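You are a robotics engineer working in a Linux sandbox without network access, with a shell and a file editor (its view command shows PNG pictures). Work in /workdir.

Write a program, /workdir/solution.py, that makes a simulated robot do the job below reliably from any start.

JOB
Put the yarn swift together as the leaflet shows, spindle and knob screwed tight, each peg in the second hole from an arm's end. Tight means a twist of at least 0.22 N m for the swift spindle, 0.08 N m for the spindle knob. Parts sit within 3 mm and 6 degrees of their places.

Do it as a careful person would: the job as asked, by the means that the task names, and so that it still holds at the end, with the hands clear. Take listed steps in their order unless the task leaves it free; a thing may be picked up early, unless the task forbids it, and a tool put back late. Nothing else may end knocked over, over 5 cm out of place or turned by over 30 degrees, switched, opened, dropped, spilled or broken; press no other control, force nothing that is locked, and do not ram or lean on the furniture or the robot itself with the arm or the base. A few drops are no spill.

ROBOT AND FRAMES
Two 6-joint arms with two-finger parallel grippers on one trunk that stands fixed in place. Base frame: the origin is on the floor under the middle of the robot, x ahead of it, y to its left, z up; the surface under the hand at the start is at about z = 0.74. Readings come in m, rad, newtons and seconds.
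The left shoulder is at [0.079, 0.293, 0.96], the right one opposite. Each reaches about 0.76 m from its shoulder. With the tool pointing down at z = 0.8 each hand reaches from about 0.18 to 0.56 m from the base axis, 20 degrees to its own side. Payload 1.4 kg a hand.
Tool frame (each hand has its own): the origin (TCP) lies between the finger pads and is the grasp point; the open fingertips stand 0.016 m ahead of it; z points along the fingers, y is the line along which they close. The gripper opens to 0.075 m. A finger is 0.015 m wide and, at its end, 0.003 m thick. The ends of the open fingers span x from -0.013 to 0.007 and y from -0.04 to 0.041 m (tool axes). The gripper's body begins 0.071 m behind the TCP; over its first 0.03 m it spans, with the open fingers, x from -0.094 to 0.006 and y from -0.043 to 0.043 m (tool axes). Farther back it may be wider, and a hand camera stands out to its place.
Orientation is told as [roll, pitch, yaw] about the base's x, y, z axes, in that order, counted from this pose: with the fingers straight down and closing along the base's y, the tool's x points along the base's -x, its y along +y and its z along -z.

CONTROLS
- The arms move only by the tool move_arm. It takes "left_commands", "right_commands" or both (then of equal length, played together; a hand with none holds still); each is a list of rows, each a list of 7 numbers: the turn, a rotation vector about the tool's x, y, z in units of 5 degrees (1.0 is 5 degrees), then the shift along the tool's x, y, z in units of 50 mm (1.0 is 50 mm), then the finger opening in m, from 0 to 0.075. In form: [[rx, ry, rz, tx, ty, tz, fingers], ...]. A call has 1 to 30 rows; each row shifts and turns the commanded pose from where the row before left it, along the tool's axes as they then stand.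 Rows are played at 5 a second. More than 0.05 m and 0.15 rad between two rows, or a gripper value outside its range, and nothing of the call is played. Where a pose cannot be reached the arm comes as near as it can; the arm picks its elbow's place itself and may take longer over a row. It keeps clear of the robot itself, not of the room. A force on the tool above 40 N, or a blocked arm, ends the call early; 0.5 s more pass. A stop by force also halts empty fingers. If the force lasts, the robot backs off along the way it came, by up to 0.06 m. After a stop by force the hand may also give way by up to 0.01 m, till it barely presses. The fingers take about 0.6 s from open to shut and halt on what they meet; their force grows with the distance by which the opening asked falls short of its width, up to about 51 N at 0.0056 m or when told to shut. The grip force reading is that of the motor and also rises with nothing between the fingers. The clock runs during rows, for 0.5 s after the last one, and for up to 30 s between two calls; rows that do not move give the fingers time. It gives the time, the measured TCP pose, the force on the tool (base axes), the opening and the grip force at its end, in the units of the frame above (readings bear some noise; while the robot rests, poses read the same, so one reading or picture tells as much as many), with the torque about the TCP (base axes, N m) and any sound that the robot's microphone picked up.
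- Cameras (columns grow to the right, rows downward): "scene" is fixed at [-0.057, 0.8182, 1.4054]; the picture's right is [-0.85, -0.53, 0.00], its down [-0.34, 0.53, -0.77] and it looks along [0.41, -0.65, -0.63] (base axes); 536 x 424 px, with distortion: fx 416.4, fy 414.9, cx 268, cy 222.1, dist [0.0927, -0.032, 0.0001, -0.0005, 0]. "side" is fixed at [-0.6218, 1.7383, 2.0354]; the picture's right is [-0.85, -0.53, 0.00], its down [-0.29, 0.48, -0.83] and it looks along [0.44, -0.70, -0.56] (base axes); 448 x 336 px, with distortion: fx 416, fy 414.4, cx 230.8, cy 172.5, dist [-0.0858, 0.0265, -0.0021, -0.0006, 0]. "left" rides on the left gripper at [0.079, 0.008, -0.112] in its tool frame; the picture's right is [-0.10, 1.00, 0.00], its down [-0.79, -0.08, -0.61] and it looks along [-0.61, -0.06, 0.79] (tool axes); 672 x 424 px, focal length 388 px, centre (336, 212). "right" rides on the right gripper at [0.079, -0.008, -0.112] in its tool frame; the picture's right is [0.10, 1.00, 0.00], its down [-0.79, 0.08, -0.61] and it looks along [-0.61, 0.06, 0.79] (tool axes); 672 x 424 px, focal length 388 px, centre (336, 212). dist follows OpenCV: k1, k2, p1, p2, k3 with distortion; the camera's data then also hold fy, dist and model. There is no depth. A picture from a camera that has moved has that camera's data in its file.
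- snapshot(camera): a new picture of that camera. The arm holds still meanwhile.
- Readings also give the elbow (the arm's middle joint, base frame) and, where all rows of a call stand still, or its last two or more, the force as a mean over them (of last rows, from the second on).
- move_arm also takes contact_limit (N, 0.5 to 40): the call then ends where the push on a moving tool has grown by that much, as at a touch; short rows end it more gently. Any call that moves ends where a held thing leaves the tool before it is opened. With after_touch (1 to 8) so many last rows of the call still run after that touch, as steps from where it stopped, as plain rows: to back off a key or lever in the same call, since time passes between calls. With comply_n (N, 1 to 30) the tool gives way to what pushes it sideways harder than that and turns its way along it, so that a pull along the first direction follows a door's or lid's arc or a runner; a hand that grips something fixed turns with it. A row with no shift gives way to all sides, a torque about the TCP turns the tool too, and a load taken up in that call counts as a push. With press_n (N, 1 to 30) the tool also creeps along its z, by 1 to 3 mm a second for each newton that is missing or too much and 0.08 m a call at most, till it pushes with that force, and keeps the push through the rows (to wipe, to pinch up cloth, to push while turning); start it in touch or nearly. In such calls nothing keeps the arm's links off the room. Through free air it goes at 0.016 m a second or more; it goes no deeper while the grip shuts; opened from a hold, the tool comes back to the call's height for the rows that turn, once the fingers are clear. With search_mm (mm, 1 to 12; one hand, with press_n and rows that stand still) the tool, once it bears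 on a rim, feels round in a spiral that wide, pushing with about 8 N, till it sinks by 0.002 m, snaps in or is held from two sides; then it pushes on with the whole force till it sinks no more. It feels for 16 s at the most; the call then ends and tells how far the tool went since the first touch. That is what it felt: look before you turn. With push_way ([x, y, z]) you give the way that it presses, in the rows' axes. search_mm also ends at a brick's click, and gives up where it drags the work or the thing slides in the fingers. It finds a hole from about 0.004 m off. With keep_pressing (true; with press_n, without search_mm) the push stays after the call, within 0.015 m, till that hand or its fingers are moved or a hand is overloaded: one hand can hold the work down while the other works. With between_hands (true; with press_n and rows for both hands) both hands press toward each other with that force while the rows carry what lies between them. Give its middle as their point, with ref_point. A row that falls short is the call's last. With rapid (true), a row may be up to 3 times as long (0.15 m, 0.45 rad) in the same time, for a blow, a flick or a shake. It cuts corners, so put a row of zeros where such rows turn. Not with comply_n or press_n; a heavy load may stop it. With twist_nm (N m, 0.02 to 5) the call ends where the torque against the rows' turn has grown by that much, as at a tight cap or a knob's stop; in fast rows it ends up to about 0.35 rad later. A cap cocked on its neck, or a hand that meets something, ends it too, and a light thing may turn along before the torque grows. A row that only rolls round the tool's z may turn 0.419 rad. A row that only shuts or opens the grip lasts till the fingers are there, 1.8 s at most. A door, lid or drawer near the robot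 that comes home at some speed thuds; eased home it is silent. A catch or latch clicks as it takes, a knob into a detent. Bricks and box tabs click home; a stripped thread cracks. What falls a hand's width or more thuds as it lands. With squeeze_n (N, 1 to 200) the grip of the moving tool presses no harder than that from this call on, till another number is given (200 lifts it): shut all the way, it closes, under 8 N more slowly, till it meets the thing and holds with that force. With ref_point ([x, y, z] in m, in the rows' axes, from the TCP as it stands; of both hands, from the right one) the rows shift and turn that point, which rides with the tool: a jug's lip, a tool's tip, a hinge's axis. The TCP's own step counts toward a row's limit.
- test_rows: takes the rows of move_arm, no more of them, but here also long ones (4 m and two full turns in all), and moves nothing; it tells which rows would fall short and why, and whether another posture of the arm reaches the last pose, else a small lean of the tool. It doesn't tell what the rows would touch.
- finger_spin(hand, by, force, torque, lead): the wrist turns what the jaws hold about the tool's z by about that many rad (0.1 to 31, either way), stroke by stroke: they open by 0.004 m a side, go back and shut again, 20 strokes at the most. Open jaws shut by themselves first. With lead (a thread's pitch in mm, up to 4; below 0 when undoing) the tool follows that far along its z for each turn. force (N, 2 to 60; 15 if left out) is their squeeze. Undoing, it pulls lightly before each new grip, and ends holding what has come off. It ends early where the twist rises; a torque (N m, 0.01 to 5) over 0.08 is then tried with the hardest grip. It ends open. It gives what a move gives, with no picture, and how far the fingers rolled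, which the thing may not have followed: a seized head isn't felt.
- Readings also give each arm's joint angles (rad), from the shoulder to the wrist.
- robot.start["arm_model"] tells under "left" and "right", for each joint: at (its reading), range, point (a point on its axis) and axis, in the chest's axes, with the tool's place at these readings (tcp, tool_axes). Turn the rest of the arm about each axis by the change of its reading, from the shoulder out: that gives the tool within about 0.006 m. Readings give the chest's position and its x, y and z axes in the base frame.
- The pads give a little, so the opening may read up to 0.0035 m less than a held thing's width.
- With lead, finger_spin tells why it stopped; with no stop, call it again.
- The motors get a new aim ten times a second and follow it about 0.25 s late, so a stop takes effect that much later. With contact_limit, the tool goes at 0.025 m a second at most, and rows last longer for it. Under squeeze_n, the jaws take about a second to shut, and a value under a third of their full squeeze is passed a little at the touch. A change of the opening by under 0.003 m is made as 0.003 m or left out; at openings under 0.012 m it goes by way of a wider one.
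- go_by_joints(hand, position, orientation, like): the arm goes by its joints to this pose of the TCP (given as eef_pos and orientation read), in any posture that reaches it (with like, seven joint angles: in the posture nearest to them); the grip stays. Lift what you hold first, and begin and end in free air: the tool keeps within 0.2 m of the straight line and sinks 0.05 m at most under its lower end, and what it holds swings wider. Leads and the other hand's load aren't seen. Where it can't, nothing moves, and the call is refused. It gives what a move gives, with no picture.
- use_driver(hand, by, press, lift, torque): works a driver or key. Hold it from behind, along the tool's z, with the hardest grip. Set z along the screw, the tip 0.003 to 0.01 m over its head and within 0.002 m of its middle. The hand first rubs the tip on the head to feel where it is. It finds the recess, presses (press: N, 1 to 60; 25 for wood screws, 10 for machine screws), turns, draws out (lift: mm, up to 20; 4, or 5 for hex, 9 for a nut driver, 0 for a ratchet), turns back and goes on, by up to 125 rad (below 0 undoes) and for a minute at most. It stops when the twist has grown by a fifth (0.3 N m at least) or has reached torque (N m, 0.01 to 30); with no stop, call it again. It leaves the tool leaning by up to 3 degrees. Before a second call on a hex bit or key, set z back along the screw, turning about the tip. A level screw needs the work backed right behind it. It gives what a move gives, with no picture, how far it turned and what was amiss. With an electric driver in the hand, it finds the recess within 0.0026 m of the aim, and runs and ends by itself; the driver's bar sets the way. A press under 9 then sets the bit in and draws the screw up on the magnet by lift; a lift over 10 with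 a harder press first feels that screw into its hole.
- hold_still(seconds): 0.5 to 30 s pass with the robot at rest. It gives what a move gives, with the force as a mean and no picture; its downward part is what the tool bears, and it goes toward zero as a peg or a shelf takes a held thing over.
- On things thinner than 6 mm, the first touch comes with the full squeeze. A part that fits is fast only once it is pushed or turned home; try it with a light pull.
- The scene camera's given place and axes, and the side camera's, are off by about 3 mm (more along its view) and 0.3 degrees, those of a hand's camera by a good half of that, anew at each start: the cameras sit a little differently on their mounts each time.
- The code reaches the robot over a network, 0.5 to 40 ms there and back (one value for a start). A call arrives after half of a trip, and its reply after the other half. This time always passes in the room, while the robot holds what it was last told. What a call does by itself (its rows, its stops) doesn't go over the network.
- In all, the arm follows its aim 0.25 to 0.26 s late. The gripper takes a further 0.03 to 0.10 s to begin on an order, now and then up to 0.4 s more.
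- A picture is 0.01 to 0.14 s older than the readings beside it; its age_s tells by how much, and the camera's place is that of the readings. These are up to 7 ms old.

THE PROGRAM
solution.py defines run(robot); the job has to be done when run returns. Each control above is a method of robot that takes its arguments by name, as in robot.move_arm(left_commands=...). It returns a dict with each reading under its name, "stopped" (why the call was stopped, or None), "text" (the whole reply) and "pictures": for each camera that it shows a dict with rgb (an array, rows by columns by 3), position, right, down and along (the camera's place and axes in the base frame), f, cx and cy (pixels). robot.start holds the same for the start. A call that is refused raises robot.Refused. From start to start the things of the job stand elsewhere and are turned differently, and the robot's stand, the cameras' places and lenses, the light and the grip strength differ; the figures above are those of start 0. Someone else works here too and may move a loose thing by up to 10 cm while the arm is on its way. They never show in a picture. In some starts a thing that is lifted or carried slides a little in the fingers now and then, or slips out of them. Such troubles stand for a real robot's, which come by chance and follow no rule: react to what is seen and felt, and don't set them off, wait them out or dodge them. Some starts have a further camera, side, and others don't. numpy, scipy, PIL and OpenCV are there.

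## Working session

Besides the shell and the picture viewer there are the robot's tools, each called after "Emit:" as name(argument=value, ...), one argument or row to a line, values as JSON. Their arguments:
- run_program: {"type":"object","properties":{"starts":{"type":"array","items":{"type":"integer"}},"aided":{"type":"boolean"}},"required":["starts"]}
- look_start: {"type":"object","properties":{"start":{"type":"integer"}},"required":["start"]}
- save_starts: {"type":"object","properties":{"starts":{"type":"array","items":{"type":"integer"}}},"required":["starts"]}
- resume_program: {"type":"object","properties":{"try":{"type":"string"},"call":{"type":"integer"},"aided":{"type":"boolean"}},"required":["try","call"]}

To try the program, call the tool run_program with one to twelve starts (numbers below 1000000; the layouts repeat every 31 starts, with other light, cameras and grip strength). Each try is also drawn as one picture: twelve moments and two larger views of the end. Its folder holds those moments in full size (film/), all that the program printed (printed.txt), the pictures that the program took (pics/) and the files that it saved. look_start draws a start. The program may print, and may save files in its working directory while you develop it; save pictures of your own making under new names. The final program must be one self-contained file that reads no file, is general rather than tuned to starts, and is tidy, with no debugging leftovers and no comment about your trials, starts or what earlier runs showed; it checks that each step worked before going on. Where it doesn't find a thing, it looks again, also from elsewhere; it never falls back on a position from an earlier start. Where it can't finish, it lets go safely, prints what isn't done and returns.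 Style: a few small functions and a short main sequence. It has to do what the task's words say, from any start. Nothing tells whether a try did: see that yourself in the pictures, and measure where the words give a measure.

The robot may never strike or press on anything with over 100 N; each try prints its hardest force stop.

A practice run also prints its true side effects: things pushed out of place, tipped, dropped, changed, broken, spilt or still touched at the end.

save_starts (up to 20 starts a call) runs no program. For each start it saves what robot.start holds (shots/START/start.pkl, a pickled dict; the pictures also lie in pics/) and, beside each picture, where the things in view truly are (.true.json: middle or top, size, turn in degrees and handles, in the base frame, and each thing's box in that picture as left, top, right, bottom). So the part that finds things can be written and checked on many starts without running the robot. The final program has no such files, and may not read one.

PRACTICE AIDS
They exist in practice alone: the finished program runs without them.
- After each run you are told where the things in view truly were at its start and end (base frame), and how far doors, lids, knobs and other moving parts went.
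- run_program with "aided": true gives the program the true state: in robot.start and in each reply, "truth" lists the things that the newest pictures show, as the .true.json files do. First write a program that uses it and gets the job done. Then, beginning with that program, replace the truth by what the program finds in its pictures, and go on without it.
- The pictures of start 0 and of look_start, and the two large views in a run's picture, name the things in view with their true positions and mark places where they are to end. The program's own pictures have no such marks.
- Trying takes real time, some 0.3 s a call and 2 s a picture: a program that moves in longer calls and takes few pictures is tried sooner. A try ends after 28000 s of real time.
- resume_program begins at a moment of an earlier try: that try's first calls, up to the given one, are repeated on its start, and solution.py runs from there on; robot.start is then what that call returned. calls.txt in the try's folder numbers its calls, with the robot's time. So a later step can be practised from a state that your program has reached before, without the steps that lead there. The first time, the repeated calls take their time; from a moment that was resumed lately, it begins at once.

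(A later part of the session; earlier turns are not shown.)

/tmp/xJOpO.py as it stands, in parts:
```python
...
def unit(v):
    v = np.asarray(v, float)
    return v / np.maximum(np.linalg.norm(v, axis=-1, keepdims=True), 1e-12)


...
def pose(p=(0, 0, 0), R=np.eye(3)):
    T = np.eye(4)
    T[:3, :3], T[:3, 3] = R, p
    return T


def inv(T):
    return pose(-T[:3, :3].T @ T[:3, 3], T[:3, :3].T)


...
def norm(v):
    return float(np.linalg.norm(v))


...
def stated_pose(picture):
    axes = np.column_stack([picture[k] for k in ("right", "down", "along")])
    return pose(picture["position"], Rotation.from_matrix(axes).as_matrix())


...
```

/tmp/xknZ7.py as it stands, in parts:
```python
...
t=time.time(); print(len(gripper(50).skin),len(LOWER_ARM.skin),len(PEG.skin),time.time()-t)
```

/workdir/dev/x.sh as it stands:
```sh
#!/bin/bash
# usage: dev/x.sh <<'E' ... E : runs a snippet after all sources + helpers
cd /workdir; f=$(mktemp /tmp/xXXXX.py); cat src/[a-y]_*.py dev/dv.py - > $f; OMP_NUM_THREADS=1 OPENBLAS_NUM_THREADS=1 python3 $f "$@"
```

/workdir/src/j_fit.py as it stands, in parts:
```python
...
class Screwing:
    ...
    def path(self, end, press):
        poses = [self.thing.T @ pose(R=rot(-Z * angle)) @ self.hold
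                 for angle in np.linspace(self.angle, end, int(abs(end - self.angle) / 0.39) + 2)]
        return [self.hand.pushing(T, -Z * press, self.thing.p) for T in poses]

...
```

View /workdir/m.png

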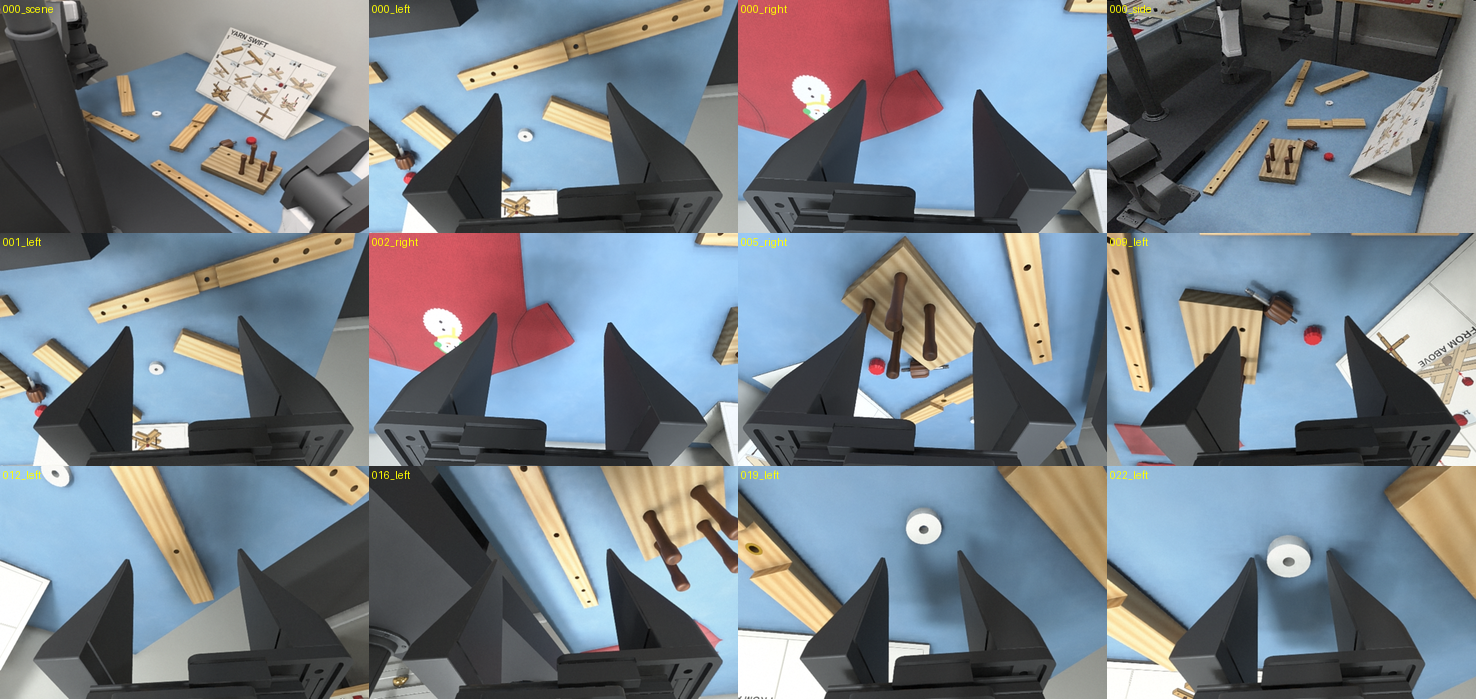

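```bash
cd /workdir; head -50 runs/047_start1018/log.txt | cut -c1-220
```

```text
      cand leaflet False 1.0 61 [0.622, 0.257, 0.736] [-0.1 -0.1]
   found leaflet [0.621, 0.256, 0.74] 
      cand block False 0.98 110 [0.4, 0.029, 0.753] [0. 0.]
      cand block False 0.98 110 [0.4, 0.029, 0.753] [-0. -0.]
   found block [0.399, 0.028, 0.755] 
      cand lower arm False 0.99 157 [0.253, 0.01, 0.745] [0.1 0. ]
   found lower arm [0.253, 0.01, 0.748] 
      cand lower foot False 0.98 76 [0.456, 0.276, 0.75] [-0.1  0. ]
      cand lower foot False 1.0 44 [0.412, 0.596, 0.752] [-0.1 -0. ]
   found lower foot [0.412, 0.596, 0.752] 
      cand upper foot False 0.98 76 [0.456, 0.276, 0.751] [-0.  0.]
   found upper foot [0.455, 0.275, 0.752] 
 look 0 left Lfoot(2,3,1|0.3) Ufoot(-2,-1,-0|0.2) block(-2,-1,0|0.2) Larm(0,-1,0|0.2)
      cand upper arm False 1.0 382 [0.241, 0.54, 0.748] [-0.1  0.2]
   found upper arm [0.241, 0.54, 0.748] 
      cand ring False 0.97 39 [0.418, 0.423, 0.745] [-0. -0.]
   found ring [0.418, 0.423, 0.745] 
      cand spindle False 0.81 45 [0.466, 0.134, 0.757] [-56.9   0.7]
      cand spindle False 0.81 46 [0.444, 0.139, 0.757] [-57.3  -0.4]
      cand spindle False 0.75 47 [0.445, 0.139, 0.757] [-57.1  -0.7]
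      cand spindle False 0.74 45 [0.464, 0.133, 0.757] [-57.3   0. ]
   found spindle [0.465, 0.134, 0.757] lying
 look 1 right block(0,-1,-0|0.2) Larm peg.
   #3 11.2s r 13r  [0.354, -0.0571, 0.903] F [-1.8, -0.2, -0.1] M [-0.01, -0.01, -0.02] g 0.0750 0 
 look 2 right Larm(3,11,3|0.9) spindle! Ufoot ring. spindle!
      cand knob False 0.93 35 [0.535, 0.109, 0.751] [-0.  0.]
   found knob [0.535, 0.109, 0.751] 
      cand block False 0.77 235 [0.403, 0.028, 0.758] [0.2 0.3]
      cand block False 0.9 226 [0.403, 0.028, 0.758] [-0.2 -0.3]
   found block [0.403, 0.03, 0.755] 
   #5 17.5s r 22r  [0.1701, -0.5601, 0.9435] F [0.9, -1.1, 0.8] M [-0.01, 0.01, 0.0] g 0.0750 0 
   #6 21.1s l 14r  [0.4254, 0.2356, 0.9116] F [-0.8, 0.0, -0.5] M [0.01, 0.01, 0.0] g 0.0750 0 
 look 3 left Larm(-7,-10,2|0.9) block(-3,-2,-1|0.2) peg peg knob
      cand spindle False 0.83 94 [0.444, 0.14, 0.757] [-57.3  -1.3]
   found spindle [0.444, 0.14, 0.757] lying
   #8 32.0s l 24r  [0.3181, 0.55, 0.9194] F [1.2, 0.8, -0.3] M [-0.01, -0.02, -0.02] g 0.0750 0 
 look 4 left Lfoot(1,4,2|0.3) Uarm(-1,-0,1|0.2) ring
>> twins lower foot [(np.float64(0.69), 277), (np.float64(0.97), 231)]
   #10 39.2s l 30r  [0.3195, 0.1496, 0.9202] F [1.2, -1.1, 0.1] M [0.02, -0.04, 0.0] g 0.0750 0 
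   #11 41.0s l 6r  [0.2728, 0.1, 0.9187] F [-1.6, 1.3, -1.2] M [-0.03, -0.04, -0.01] g 0.0750 0 
 look 5 left Larm(1,2,-0|0.2) block peg peg peg peg
>> twins lower arm [(np.float64(0.61), 296), (np.float64(0.8), 268)]
    truth lower foot [0.456, 0.285, 0.752] y24 est y24 est-true [ 2.  -7.8 -0.2]
    truth upper foot [0.413, 0.61, 0.752] y-120 est y60 est-true [ 3.6 -8.5 -0.1]
    truth ring [0.416, 0.433, 0.745] y80 est y-0 est-true [ 2.8 -8.6  0. ]
    truth lower arm [0.237, 0.549, 0.748] y-79 est y-79 est-true [ 3.8 -8.   0.1]
    truth upper arm [0.253, 0.017, 0.748] y-87 est y-87 est-true [ 0.7 -5.7  0.1]
    truth peg [0.378, 0.016, 0.805] y-75 est y-76 est-true [ 0.3 -7.2  0.3]
    truth peg [0.432, 0.03, 0.805] y-75 est y-76 est-true [ 0.7 -7.3  0.3]
    truth peg [0.392, -0.037, 0.805] y-75 est y-76 est-true [-0.1 -7.5  0.6]
```

```bash
cd /workdir; dev/x.sh <<'E'
import json
for n in ('457_left','472_left','489_left','502_left','509_right'):
    j=json.load(open('runs/046_start1018/pics/%s.json'%n))
    C=stated_pose(j); s=1 if 'left' in n else -1
    R=np.column_stack([unit([-0.10*s,1,0]),unit([-0.79,-0.08*s,-0.61]),unit([-0.61,-0.06*s,0.79])])
    L=pose([0.079,0.008*s,-0.112],Rotation.from_matrix(R).as_matrix())
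    T=C@inv(L); print(n,T[:3,3].round(3),T[:3,2].round(2))
E
grep -n "def before" -A4 src/*.py; cat runs/046_start1011/printed.txt | uniq -c; ls runs/046_start1011/pics | grep png | sort -n | tail -130 | tr '\n' ' ' | sed 's/.png//g; s/_left/l/g; s/_right/r/g'
```

```text
457_left [0.4 0.1 0.9] [ 0.27  0.15 -0.95]
472_left [0.36 0.05 0.9 ] [ 0.17 -0.25 -0.95]
489_left [0.34 0.09 0.9 ] [ 0.3   0.08 -0.95]
502_left [0.42 0.06 0.9 ] [ 0.3  -0.07 -0.95]
509_right [ 0.48 -0.07  0.81] [ 0.21 -0.22 -0.95]
src/h_plan.py:133:def before(T):
src/h_plan.py-134-    """Where the tool waits and looks before a grasp at T."""
src/h_plan.py-135-    return raised(T @ pose(-0.025 * Z), 0.025)
src/h_plan.py-136-
src/h_plan.py-137-
      4 the peg does not sit as it should; trying again
      9 the peg can't be brought to its place; trying again
      1 Not done: setting peg 2, setting peg 3, setting peg 4, squaring the arms up
487r 489r 491r 493r 495r 498r 500r 502r 505r 507r 509r 511r 513r 515r 519l 522r 525l 529r 531r 534l 537r 540r 545r 547r 549r 551r 553r 556r 558r 560r 562r 564r 566r 569r 571r 573r 576r 581r 583r 586r 588r 590r 592r 594r 596r 598r 600r 602r 605r 607r 609r 613r 619r 621r 623r 625r 627r 629r 631r 633r 635r 638r 640r 642r 644r 646r 648r 650r 652r 654r 656r 660r 662r 664r 666r 668r 670r 673l 676r 680l 683r 685r 688l 690l 693r 696l 698l 700l 703l 705l 707l 710l 714l 716l 720l 723r 726r 730r 732r 734r 737r 739r 742r 746l 749l 757l 761l 764l 770l 774l 778l 786l 790l 793l 799l 803l 806l 814l 819l 823l 831l 835l 838l 846l 850l 853l 860l 864l 867l 874l 
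```

View /workdir/runs/046_start1011/film.png

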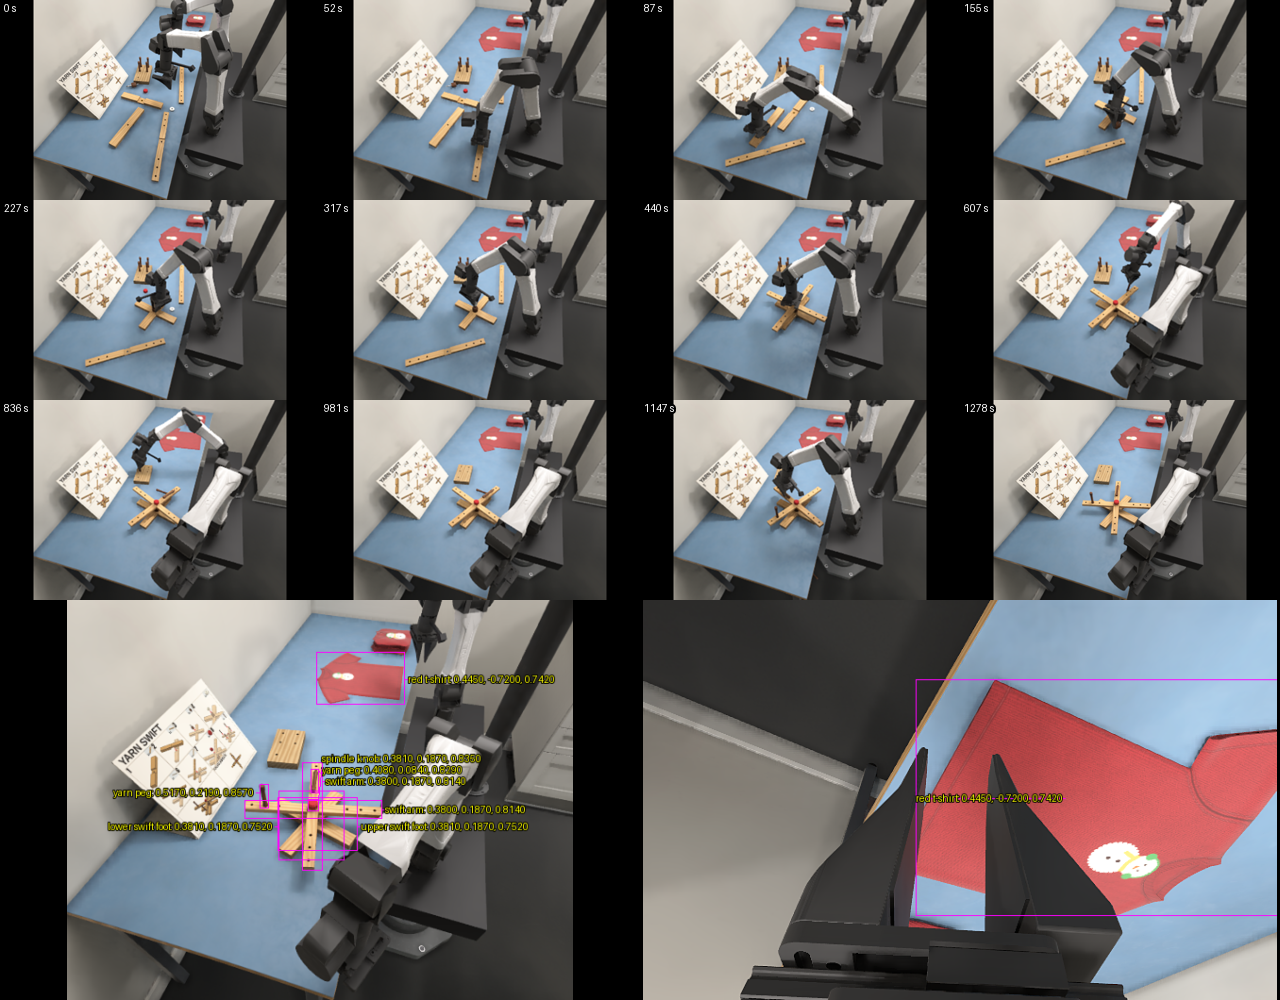

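```bash
cd /workdir; ls runs/046_start1011/pics | grep png | sort -n | tail -175 | head -48 | tr '\n' ' ' | sed 's/.png//g; s/_left/l/g; s/_right/r/g'; cat > dev/pc.py <<'E'
import sys,glob,os
from PIL import Image, ImageDraw
# usage: pc.py RUN_startS first last step scale cols l t r b
run,a,b,step,sc,cols=sys.argv[1],int(sys.argv[2]),int(sys.argv[3]),int(sys.argv[4]),float(sys.argv[5]),int(sys.argv[6])
box=[int(v) for v in sys.argv[7:11]]
fs=sorted(glob.glob('/workdir/runs/%s/pics/*.png'%run),key=lambda f:int(os.path.basename(f).split('_')[0]))
fs=[f for f in fs if a<=int(os.path.basename(f).split('_')[0])<=b][::step]
w,h=int((box[2]-box[0])*sc),int((box[3]-box[1])*sc)
M=Image.new('RGB',(w*cols,h*((len(fs)+cols-1)//cols)))
for i,f in enumerate(fs):
    im=Image.open(f).convert('RGB').crop(box).rotate(180).resize((w,h),Image.LANCZOS)
    ImageDraw.Draw(im).text((3,3),os.path.basename(f)[:-4],fill=(255,255,0))
    M.paste(im,(w*(i%cols),h*(i//cols)))
M.save('/workdir/m.png'); print(len(fs))
E
python3 dev/pc.py 046_start1011 465 583 1 0.7 9 200 0 450 280
```

```text
325l 327l 329l 331l 333l 335l 337l 343l 346l 349l 355l 359l 363l 368l 372l 376l 380l 394l 421l 427l 430r 433r 439r 441r 443r 445r 447r 449r 451r 453r 455r 457r 460r 462r 464r 466r 468r 470r 472r 474r 476r 479r 481r 483r 485r 487r 489r 491r 49
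```

View /workdir/m.png

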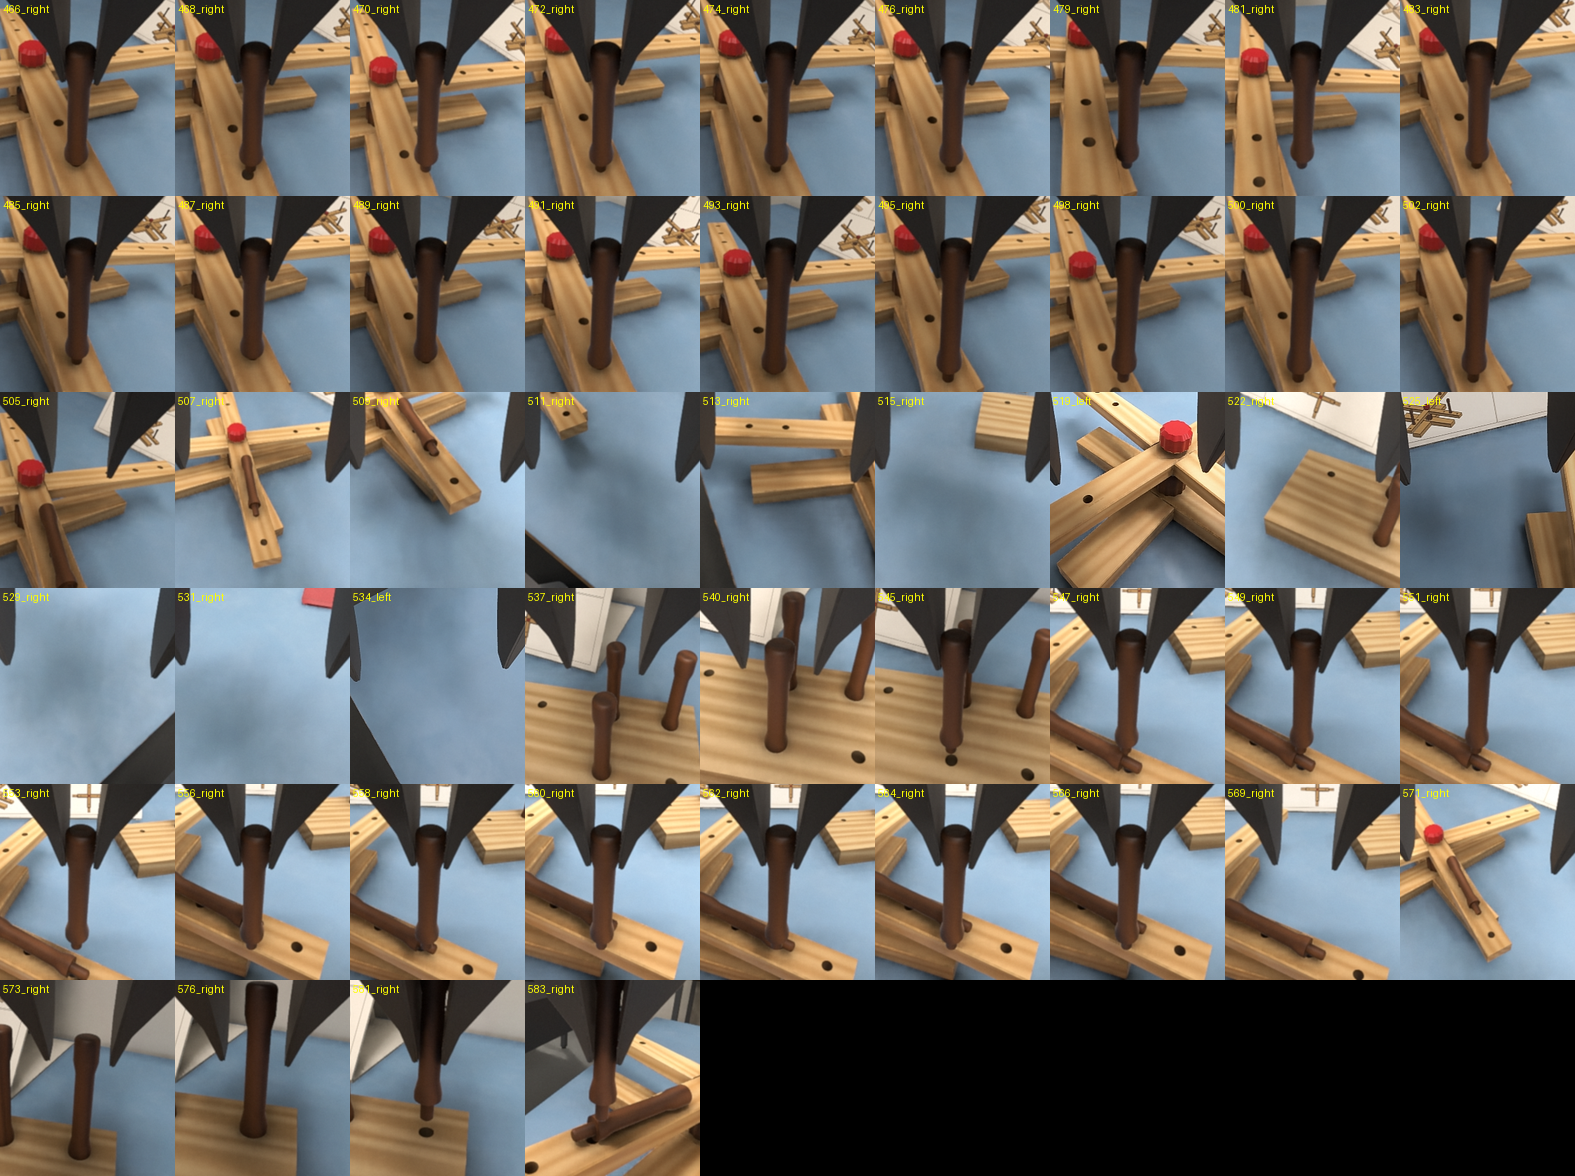

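```bash
cd /workdir; python3 dev/pc.py 046_start1011 433 502 1 0.95 10 260 0 430 290; sed -n '/^PEG/,/^[A-Z]/p' src/b_shapes.py; grep -n "GRIPS" -A14 src/h_plan.py | head -60; cat dev/dv.py | head -70
```

```text
32
PEG = Shape().lathe([(0.003, -0.049), (0.00375, -0.048), (0.00375, -0.035), (0.0078, -0.035), (0.0078, -0.0313),
                     (0.006, -0.023), (0.006, 0.025), (0.0078, 0.033), (0.0078, 0.0475), (0.006, 0.049)])
BLOCK = Shape().prism([(-0.095, -0.014), (0.095, -0.014), (0.095, 0.015), (-0.095, 0.015)], 0.055)
85:GRIPS = {"lower foot": FOOT_GRIP, "upper foot": FOOT_GRIP, "lower arm": ARM_GRIP, "upper arm": ARM_GRIP,
86-         "spindle": Grip(0.034, 0.003, -0.021, 0.15, 0.35, necks=((-0.012, 0.034), (0.027, 0.008), (-0.039, 0.008))),
87-         "ring": Grip(0.03, 0.011, -0.0035, 0.15, 0.55, -0.5),
88-         "knob": Grip(0.03, 0.006, -0.0075, 0.0, 0.7),
89-         "peg": Grip(0.0156, 0.002, 0.026, 0.3, 0.55, necks=((0.003, 0.012),))}
90-PITCHES = (-0.3, 0, 0.15, 0.3, 0.45, 0.6, 0.75, 0.9)
91-TURNS = np.arange(24) * np.pi / 12
92-
93-
94-def tool_at(yaw, pitch):
95-    return rot(Z * yaw) @ rot(-Y * pitch) @ DOWN
96-
97-
98-def ways_to_hold(thing):
99-    """Every way to hold the thing as it lies or stands."""
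100:    grip, product = GRIPS[thing.name], itertools.product
101-
102-    def clear(way):
103-        return not thing.shape.contains(apply(inv(thing.T) @ grasp(thing, way), hand_skin(way.width + 0.006)))
104-
105-    if is_bar(thing):
106-        return [Way(*way) for way in product((0, np.pi), PITCHES, grip.offsets, [grip.width], (0, -0.18, 0.18))]
107-    if lies(thing):
108-        ways = [Way(yaw, pitch, *neck) for yaw, pitch, neck in product((0, np.pi), np.arange(-0.9, 0.91, 0.1), grip.necks)]
109-        return [way._replace(lean=lean) for way in filter(clear, ways) for lean in (0, -0.2, 0.2, -0.4, 0.4)]
110-    ways = [Way(0, pitch, 0, grip.width) for pitch in PITCHES]
111-    if thing.name == "peg":
112-        ways += filter(clear, [Way(0, pitch, *grip.necks[0]) for pitch in PITCHES[-3:]])
113-    return [way._replace(yaw=yaw) for way in ways for yaw in TURNS]
114-
--
118:    grip, T, yaw = GRIPS[thing.name], thing.T, way.yaw
119-    depth = 0.009 if way.width < grip.width else grip.depth
120-    below = (0.016 - depth) * np.cos(way.pitch) + 0.007 * abs(np.sin(way.pitch))
121-    below += (0.015 if is_bar(thing) else way.opening / 2) * abs(way.lean)
122-    yaw += heading(T[:3, 0]) if is_bar(thing) else heading(T[:3, 2]) if lies(thing) else 0
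123-    along = np.cos(yaw) * X + np.sin(yaw) * Y
124-    if lies(thing) or way.width < grip.width:
125-        pinch = apply(T, Z * way.offset)
126-        pinch[2] = max(pinch[2], TABLE + 0.002 + below)
127-    else:
128-        pinch = apply(T, Z * (grip.floor + below)) + way.offset * unit(along - T[:3, 2] * (along @ T[:3, 2]))
129-    R = rot(along * way.lean) @ tool_at(yaw, way.pitch)
130-    return pose(pinch - R[:, 2] * depth, R)
131-
132-
--
159:    pitch, grip = np.arctan2(-poses[:, 2, 0], -poses[:, 2, 2]), GRIPS[thing.name]
160-    total = strain(hand, above) / 2 + 1.5 * np.abs(pitch - grip.pitch) + 8 * np.abs(poses[:, 2, 1])
161-    if is_bar(thing) and rise > 0.03:
162-        total += 300 * max(abs(hold[0, 3]) - 0.048, 0)
163-    if goal[2, 3] > TABLE + 0.05 and thing.name == "peg":
164-        total += blindness(thing, hold, hand.camera)
165-    if goal[2, 3] > TABLE + 0.02:
166-        total += 5 * np.maximum(pitch - grip.steep, 0) + 25 * np.maximum(0.85 - hand.joints(poses)[:, 2], 0)
167-    reached = np.isfinite(total)
168-    total[reached] += cost(hand, poses[reached], relief, grip.width + 0.012)
169-    if thing.name == "knob" and goal[2, 3] > TABLE + 0.05:
170-        total += 0.5 * np.maximum(14 - clockwise_runs(total), 0)
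171-    return total
# development helpers (exec'd after the sources)
import pickle,sys,time,json,io,os,glob
sys.path.insert(0,'/workdir/dev')
from mont import mont
np.set_printoptions(suppress=True,linewidth=200,precision=2)
NAMES={'lower swift foot':'lower foot','upper swift foot':'upper foot','bearing ring':'ring','yarn peg':'peg','swift spindle':'spindle','spindle knob':'knob','peg block':'block'}
def shape_of(n):
    return {'lower foot':LOWER_FOOT,'upper foot':UPPER_FOOT,'ring':RING,'lower arm':LOWER_ARM,'upper arm':UPPER_ARM,'peg':PEG,'spindle':SPINDLE,'knob':KNOB,'block':BLOCK}.get(n)
def truth_things(truth):
    out=[]
    for t in truth:
        n=t['name']
        if 'size' not in t or n=='leaflet': continue
        n=NAMES.get(n) or ('upper arm' if t['tilt']>90 else 'lower arm')
        R=rot(Z*np.radians(t['yaw']))
        if n=='spindle' and t['tilt']>20: R=R@rot(Y*np.radians(t['tilt']))
        out.append(Thing(n,shape_of(n),pose(t['centre'],R)))
    return out
def draw(view,things,scale=2,gamma=1.0,spacing=4.0,only=None):
    im=(255*(np.clip(view.rgb,0,255)[:,:,::-1]/255)**gamma).astype(np.uint8)
    im=cv2.resize(im,None,fx=scale,fy=scale,interpolation=cv2.INTER_CUBIC)
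    for t in only or things:
        if not len(t.shape.edges): continue
        rows,nr,ol=view.edges(t,[o for o in things if o is not t],spacing)
        if not len(rows): continue
        px=view.project(apply(t.T,rows[:,:3])); off,w=view.probe(px,nr,ol,rows[:,12]==HOLE,4)
        for u,o,k in zip(px,off,w):
            c=(0,255,0) if abs(o)<1.5 and k>.25 else (0,0,255)
            q=(u+0.5)*scale-0.5
            cv2.circle(im,(int(round(q[0]*8)),int(round(q[1]*8))),8 if scale>1.5 else 5,c,-1,cv2.LINE_AA,3)
    return im
def Tof(read,side):
    return pose(read[side+'_eef_pos'],Rotation.from_euler('xyz',read[side+'_orientation']).as_matrix()@DOWN)
def fmt(d): return '%s mm %s deg'%((np.asarray(d[:3])*1000).round(1),np.degrees(d[3:]).round(1))
class _P(pickle.Pickler):
    def persistent_id(s,o):
        if hasattr(o,'_is_robot'): return 'robot'
        if isinstance(o,Shape) and len(o.edges)==0 and len(o.hulls)==8: return ('gripper',round(o.hulls[4][1][:,1].max()*-2000))
        if isinstance(o,(type,Shape,Thing)):
            for k,v in globals().items():
                if v is o and (k.isupper() or isinstance(o,type) and o.__module__==Shape.__module__): return k
def dumps(o):
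    f=io.BytesIO(); _P(f).dump(o); return f.getvalue()
def loads(b,robot=None):
    u=pickle.Unpickler(io.BytesIO(b)); u.persistent_load=lambda k: robot if k=='robot' else gripper(k[1]) if isinstance(k,tuple) else globals()[k]; return u.load()
def load_looks(run):
    L=[];f=open(sorted(glob.glob('/workdir/runs/%s*'%run))[0]+'/looks.pkl','rb')
    while True:
        try: L.append(pickle.load(f))
        except EOFError: return L
def scene_of(l):
    v=View(dict(l['pic'],rgb=cv2.imdecode(l['pic']['png'],1)),Thing('c',local=l['cam']))
    return v,[Thing(n,shape_of(n),T) for n,T in l['things'] if shape_of(n)]+[Thing('h',gripper(round(o*500)*2),T) for T,o in l['hands']]
def get_looks(run,idx):
    f=open(sorted(glob.glob('/workdir/runs/%s'%run)+glob.glob('/workdir/runs/%s_*'%run))[0]+'/looks.pkl','rb'); out={}
    for i in range(max(idx)+1):
        l=pickle.load(f)
        if i in idx: out[i]=l
    return [out[i] for i in idx]
def overlay(l,sc,label='',crop=None,raw=False):
    v,th=scene_of(l)
    if raw: v.rgb=cv2.imdecode(l['pic']['png'],1); th=[]
    im=draw(v,th,sc,float(os.environ.get('GAMMA',0.85)))[::-1,::-1]
    if crop: a,b,c,d=[int(int(x)*sc) for x in crop]; im=im[b:d,a:c]
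    im=np.ascontiguousarray(im); cv2.putText(im,label,(3,16),0,0.55,(0,255,255),1); return im
class _R:
    _is_robot=True
def replay(l,verbose=True):
    """re-run Bench.look on a recorded state"""
    B=loads(l['state'],_R()); h=B.hands[l['side']=='right']
```

View /workdir/m.png

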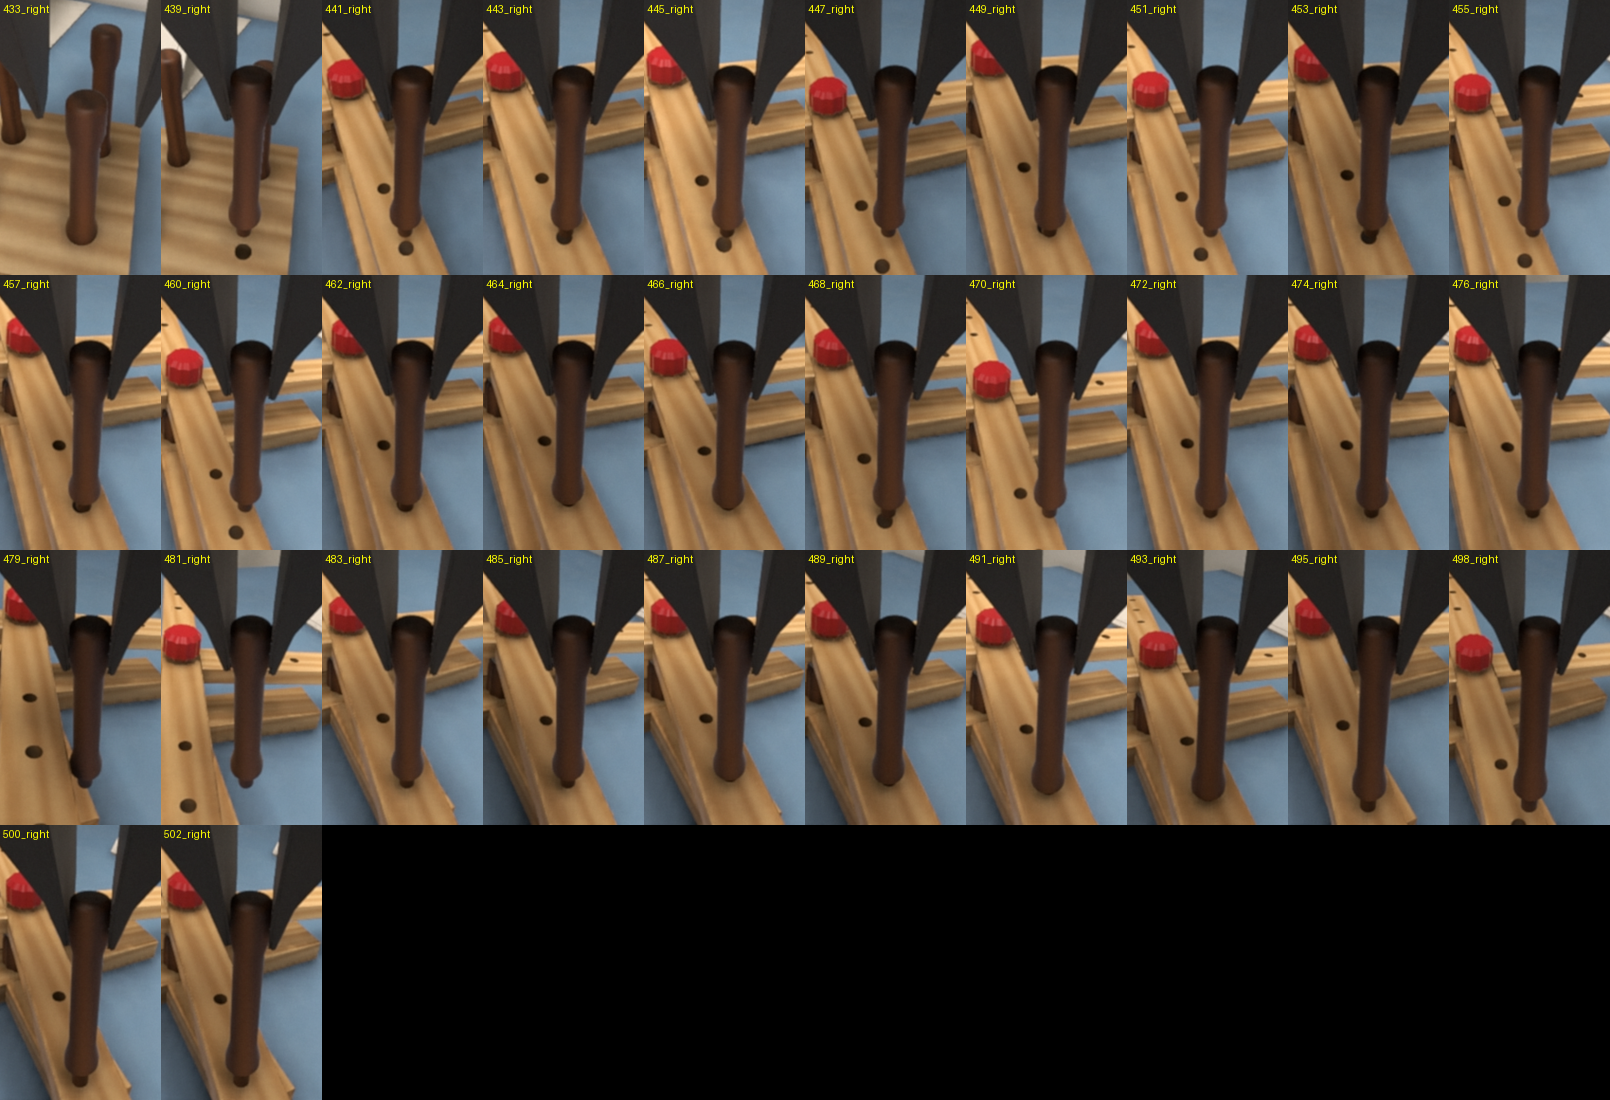

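```bash
cd /workdir; sed -n 70,140p dev/dv.py; cat dev/pegs2.py; ls runs/*/looks.pkl | sed 's/runs.//; s/.looks.pkl//' | tr '\n' ' '; df -h /workdir | tail -1; grep -n "def blindness" -A16 src/h_plan.py
```

```text
    B=loads(l['state'],_R()); h=B.hands[l['side']=='right']
    h.picture=lambda: View(dict(l['pic'],rgb=cv2.imdecode(l['pic']['png'],1)),h.camera)
    return B,h
import re,glob,sys,collections
rows=[]
for f in sorted(sum([glob.glob('runs/%s_start*/log.txt'%r) for r in sys.argv[1:]],[])):
    cur=None; g=0
    for l in open(f):
        m=re.search(r' g (0\.\d+) ',l)
        if m and not cur: g=float(m[1])
        m=re.match(r'>> fit peg (\w+) (\S+) ',l)
        if m: cur=dict(f=f[5:-8].replace('_start',':'),hand=m[1],pitch=float(m[2]),neck=g<0.013,n=0,miss=0,looks=0,rg=0)
        elif cur:
            if l.startswith('>> peck'): cur['n']+=1
            elif l.startswith('>> regain'): cur['rg']+=1
            elif ' left off' in l or l.startswith('TROUBLE'):
                cur['ok']=' left off' in l; rows.append(cur); cur=None
G=collections.defaultdict(list)
for r in rows: G[('neck' if r['neck'] else 'head', 'p<.25' if r['pitch']<.25 else 'p<.5' if r['pitch']<.5 else 'p>.5')].append(r)
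for k in sorted(G):
    v=G[k]; print(k,len(v),'mean %.1f'%(sum(r['n'] for r in v)/len(v)),'fail',sum(not r['ok'] for r in v),sorted(r['n'] for r in v))
print([(r['f'],r['neck'],r['pitch'],r['n'],r['rg']) for r in rows if not r['ok'] or r['n']>8])
008_start17 009_start17 010_start17 011_start0 011_start17 011_start48 011_start79 012_start12 012_start17 012_start18 012_start48 012_start49 012_start7 013_start12 013_start17 013_start22 013_start7 013_start9 015_start0 015_start1 015_start15 015_start17 015_start2 015_start3 015_start7 015_start8 016_start0 016_start2 016_start3 016_start7 017_start0 017_start1 017_start17 017_start3 017_start31 017_start7 018_start10 018_start7 019_start18 020_start0 020_start15 020_start17 020_start31 020_start39 020_start48 020_start8 021_start1 021_start10 021_start2 021_start3 021_start7 026_start25 028_start20 028_start25 028_start39 028_start51 028_start56 028_start8 028_start87 029_start20 029_start25 029_start39 029_start51 029_start56 029_start8 029_start87 030_start118 030_start149 030_start25 030_start56 030_start87 031_start20 031_start25 031_start56 031_start8 032_start180 032_start20 032_start25 032_start56 032_start8 032_start87 036_start363 038_start363 039_start367 040_start346 041_start364 041_start376 041_start378 041_start380 041_start382 041_start386 041_start387 041_start389 041_start392 041_start396 041_start397 041_start399 042_start364 042_start376 042_start396 042_start403 042_start404 042_start405 042_start406 042_start408 042_start410 042_start412 042_start414 042_start415 043_start403 044_start408 045_start412 047_start1011 047_start1018 /dev/vda        252G   20G   62G  24% /
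148:def blindness(thing, hold, camera):
149-    """The cost of a hold that puts the part's tenon at the picture's rim, or hides it behind the part."""
150-    seen = inv(hold @ camera.local)
151-    tip = unit(apply(seen, Z * thing.shape.skin[:, 2].min()))
152-    return 50 * max(-tip[1] / tip[2] - 0.44, 0) + 25 * max(0.54 - np.arccos(abs(tip @ seen[:3, 2])), 0)
153-
154-
155-def delivery(hand, thing, hold, goal, rise, relief):
156-    """For each variant of the goal, the cost of setting the thing there from above. The hold is the tool in its frame."""
157-    poses = variants(thing, goal) @ hold
158-    above = poses + rise * np.outer([0, 0, 1, 0], [0, 0, 0, 1])
159-    pitch, grip = np.arctan2(-poses[:, 2, 0], -poses[:, 2, 2]), GRIPS[thing.name]
160-    total = strain(hand, above) / 2 + 1.5 * np.abs(pitch - grip.pitch) + 8 * np.abs(poses[:, 2, 1])
161-    if is_bar(thing) and rise > 0.03:
162-        total += 300 * max(abs(hold[0, 3]) - 0.048, 0)
163-    if goal[2, 3] > TABLE + 0.05 and thing.name == "peg":
164-        total += blindness(thing, hold, hand.camera)
```

```bash
cd /workdir; cat dev/build.sh; grep -n "looks.pkl" -B22 -A12 dev/*.py | grep -v "^dev/dv.py" | cut -c1-260 | head -70; cat src/c_belief.py
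```

```text
#!/bin/bash
# usage: dev/build.sh files... : dev build of solution.py
cd /workdir; cat src/[a-y]_*.py dev/dv.py dev/hooks.py "$@" > solution.py; python3 -m py_compile solution.py
--
dev/hooks.py-19-            side=kw.get('hand') or ('left' if 'left_commands' in kw or 'right_commands' not in kw else 'right')
dev/hooks.py-20-            opt={k:(round(v,3) if isinstance(v,float) else v) for k,v in kw.items() if 'commands' not in k and k!='hand'}
dev/hooks.py-21-            extra=[l for l in o['text'].split('\n') if not l.startswith(('time_s','left_e','right_e','left_o','right_o','left_c','right_c','left_f','right_f','left_g','right_g','left_j','right_j','chest','left joints','right joints','truth'))]
dev/hooks.py-22-            if side+'_eef_pos' in o:
dev/hooks.py-23-                P('   #%d %.1fs'%(s.n,s.t),side[0],name if name!='move_arm' else '%dr'%len(kw[side+'_commands']),opt or '',o[side+'_eef_pos'],'F',o[side+'_contact_force'],'M',o[side+'_ft_torque'],'g %.4f %.0f'%(o[side+'_opening'],o[side+'_gripp
dev/hooks.py-24-            else: P('   ',name,o['text'][:400])
dev/hooks.py-25-            return o
dev/hooks.py-26-        return g
dev/hooks.py-27-LOOKS=[]
dev/hooks.py-28-_sight=Bench.sight
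dev/hooks.py-29-def sight(self,view,thing,others):
dev/hooks.py-30-    T0=inv(view.camera.T)@thing.T; r=_sight(self,view,thing,others)
dev/hooks.py-31-    d=gap(view.camera.T@T0,thing.T)
dev/hooks.py-32-    self.note=getattr(self,'note',[])+['%s%s'%(thing.name.replace('lower ','L').replace('upper ','U'),('(%.0f,%.0f,%.0f|%.1f)'%(*d[:3]*1000,np.degrees(norm(d[3:]))) if norm(d[:3])>.001 or norm(d[3:])>.01 else '') if r else {False:'!',None:'.'}[
dev/hooks.py-33-    return r
dev/hooks.py-34-Bench.sight=sight
dev/hooks.py-35-_look=Bench.look
dev/hooks.py-36-def look(self,hand,*a,**k):
dev/hooks.py-37-    self.note=[]; self.view=None; state=dumps(self); r=_look(self,hand,*a,**k)
dev/hooks.py-38-    P(' look %d'%len(LOOKS),hand.name,' '.join(self.note))
dev/hooks.py-39-    pic=self.robot.last_pic; cam=getattr(hand,'camera',hand)
dev/hooks.py-40-    LOOKS.append(dict(state=state,n=self.robot.n,pic=dict(pic,rgb=None,png=cv2.imencode('.png',np.asarray(pic['rgb'],np.uint8))[1]),cam=cam.T,things=[(t.name,t.T) for t in self.things],hands=[(h.T,h.opening) for h in self.hands],truth=self.robo
dev/hooks.py:41:    with open('looks.pkl','ab') as f: pickle.dump(LOOKS[-1],f); LOOKS[-1]=None
dev/hooks.py-42-    return r
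dev/hooks.py-43-Bench.look=look
dev/hooks.py-44-_find=Bench.find
dev/hooks.py-45-def find(self,view,thing):
dev/hooks.py-46-    _find(self,view,thing)
dev/hooks.py-47-    if thing not in self.lost: P('   found',thing.name,thing.p.round(3).tolist(),'lying' if lies(thing) else '')
dev/hooks.py-48-Bench.find=find
dev/hooks.py-49-def checkpoint(B,name,**extra):
dev/hooks.py-50-    P('== checkpoint',name,'call',B.robot.n,'t %.0f'%B.robot.t)
dev/hooks.py-51-    open('cp_%s.pkl'%name,'wb').write(dumps((B,B.robot.n,extra)))
dev/hooks.py-52-def restore(robot,path):
dev/hooks.py-53-    r=Rob(robot); B,r.n,extra=loads(open(path,'rb').read(),r); return B

# ---------------------------------------------------------------- where things are believed to be

class Thing:
    """Something with a pose. It stands in the room, or it rides on a carrier: a hand or another part."""

    def __init__(self, name, shape=None, local=np.eye(4), carrier=None):
        self.name, self.shape, self.local, self.carrier = name, shape, local, carrier
        self.slot = None

    @property
    def T(self):
        return self.carrier.T @ self.local if self.carrier else self.local

    @property
    def p(self):
        return self.T[:3, 3]

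    @property
    def chain(self):
        """The thing, its carrier, and so on."""
        return [self] + (self.carrier.chain if self.carrier else [])

    def nudge(self, step):
        self.local = moved(self.local, step[:3], step[3:])

    def own_slope(self):
        return both(self.carrier.T if self.carrier else np.eye(3))


ROOM = Thing("room")


def both(T):
    """T's axes, for a shift and a turn together."""
    return np.kron(np.eye(2), T[:3, :3])


def lever(arm):
    """Carries a small shift and turn over to a point at that arm."""
    return np.block([[np.eye(3), np.cross(arm, np.eye(3))], [np.zeros((3, 3)), np.eye(3)]])


class Belief:
    """One Kalman filter for the errors of the arms, the cameras and the parts."""

    def __init__(self):
        self.P, self.members = np.zeros((0, 0)), []

    def enter(self, thing, spread):
        thing.slot = slice(len(self.P), len(self.P) + len(spread))
        self.P = block_diag(self.P, np.diag(np.square(spread)))
        self.members.append(thing)
        return thing

    def slope(self, thing, other=None):
        """How the thing's pose, as seen from the other, follows the estimated numbers."""
        H = lever(thing.p - thing.carrier.p) @ self.slope(thing.carrier) if thing.carrier else np.zeros((6, len(self.P)))
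        if thing.slot:
            H[:, thing.slot] += thing.own_slope()
        return H - lever(thing.p - other.p) @ self.slope(other) if other else H

    def doubt(self, thing, other):
        G = self.slope(thing, other)
        return G @ self.P @ G.T

    def loosen(self, thing, spread, keep=1.0):
        """Add doubt about the thing's pose on its carrier, keeping that share of what was known."""
        self.P[thing.slot] *= keep
        self.P[:, thing.slot] *= keep
        spread = np.diag(spread) if np.ndim(spread) == 1 else np.asarray(spread)
        self.P[thing.slot, thing.slot] += spread.T @ spread

    def put(self, thing, local, spread, carrier=None):
        thing.local, thing.carrier = local, carrier
        self.loosen(thing, spread, keep=0.0)

    def hand_over(self, thing, carrier):
        """From now on the thing rides on this carrier, or on none."""
        base, F = carrier or ROOM, np.eye(len(self.P))
        F[thing.slot] = both(base.T).T @ self.slope(thing, base)
        self.P = F @ self.P @ F.T
        thing.local, thing.carrier = inv(base.T) @ thing.T, carrier

    def surprise(self, thing, other, T, information):
        """How unlikely it is that the thing is found at T: the square of that many standard deviations."""
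        step = gap(thing.T, T)
        return step @ np.linalg.solve(np.eye(6) + information @ self.doubt(thing, other), information @ step)

    def observe(self, thing, other, T, information):
        """Take in that the thing is at T, as seen from the other."""
        S = self.doubt(thing, other)
        step = S @ np.linalg.solve(np.eye(6) + information @ S, information @ gap(thing.T, T))
        wanted = inv(other.T) @ moved(thing.T, step[:3], step[3:])
        for _ in range(3):
            G = self.slope(thing, other)
            S = G @ self.P @ G.T + 1e-10 * np.eye(6)
            step = self.P @ G.T @ np.linalg.solve(S, gap(thing.T, other.T @ wanted))
            for member in self.members:
                member.nudge(step[member.slot])
        self.P -= self.P @ G.T @ np.linalg.solve(np.eye(6) + information @ S, information) @ G @ self.P
        self.P = (self.P + self.P.T) / 2

    def pin(self, thing, other, local, spread):
        """Take in that the thing has this pose on the other, within a spread along the other's axes."""
        self.observe(thing, other, other.T @ local, both(other.T) @ np.diag(1 / np.square(spread)) @ both(other.T).T)
```

```bash
cd /workdir; time dev/x.sh <<'E'
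out=[]
for f in sorted(glob.glob('runs/04[127]_*/looks.pkl')+glob.glob('runs/03[02]_*/looks.pkl')):
    run=f.split('/')[1]; log=open('runs/%s/log.txt'%run).read().split('\n')
    # which looks are within a peg fit
    cur=False; tags={}; last=None; nfit=0
    for l in log:
        if l.startswith('>> fit peg'): cur=True; nfit+=1
        elif ' left off' in l or l.startswith('TROUBLE'): cur=False
        elif cur and l.startswith(' look'): last=int(l.split()[1]); tags[last]=[nfit,'hover',l]
        elif cur and last in tags and l.startswith(('>>   then','>> home','>>   top')): tags[last][1]=l[2:].strip()
    fh=open(f,'rb'); i=-1
    while True:
        try: l=pickle.load(fh)
        except EOFError: break
        i+=1
        if i not in tags: continue
        Th,op=l['hands'][l['side']=='right']
        if op>0.018: continue
        pegs=[T for n,T in l['things'] if n=='peg']; T=min(pegs,key=lambda T:norm(T[:3,3]-Th[:3,3]))
        tp=[t for t in l['truth'] or [] if t['name']=='yarn peg']
        tp=min(tp,key=lambda t:norm(np.array(t['centre'])-T[:3,3])) if tp else None
        arms=[t for t in l['truth'] or [] if t['name']=='swift arm']
        out.append(dict(run=run,i=i,tag=tags[i],pic=l['pic'],peg=inv(l['cam'])@T,tp=tp,arms=arms))
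pickle.dump(out,open('/tmp/pegdata.pkl','wb')); print(len(out)); print(out[5]['tp'],out[5]['arms'],out[5]['tag'])
E
```

```text
746
{'name': 'yarn peg', 'centre': [0.525, 0.247, 0.85], 'size': [0.016, 0.016, 0.098], 'yaw': -86.0, 'tilt': 4, 'foot_top_z': [0.8, 0.9]} [{'name': 'swift arm', 'centre': [0.387, 0.28, 0.815], 'size': [0.4, 0.032, 0.016], 'yaw': -12.0, 'tilt': 4, 'foot_top_z': [0.792, 0.838]}, {'name': 'swift arm', 'centre': [0.387, 0.28, 0.815], 'size': [0.4, 0.032, 0.016], 'yaw': 78.0, 'tilt': 176, 'foot_top_z': [0.805, 0.824]}] [1, 'home [ -0.6   0.1 -10.7] -14.0 -10.7', ' look 199 left Larm(0,-0,0|1.3) block peg peg peg peg Ufoot.']
real	0m4.895s
user	0m1.068s
sys	0m3.405s
```

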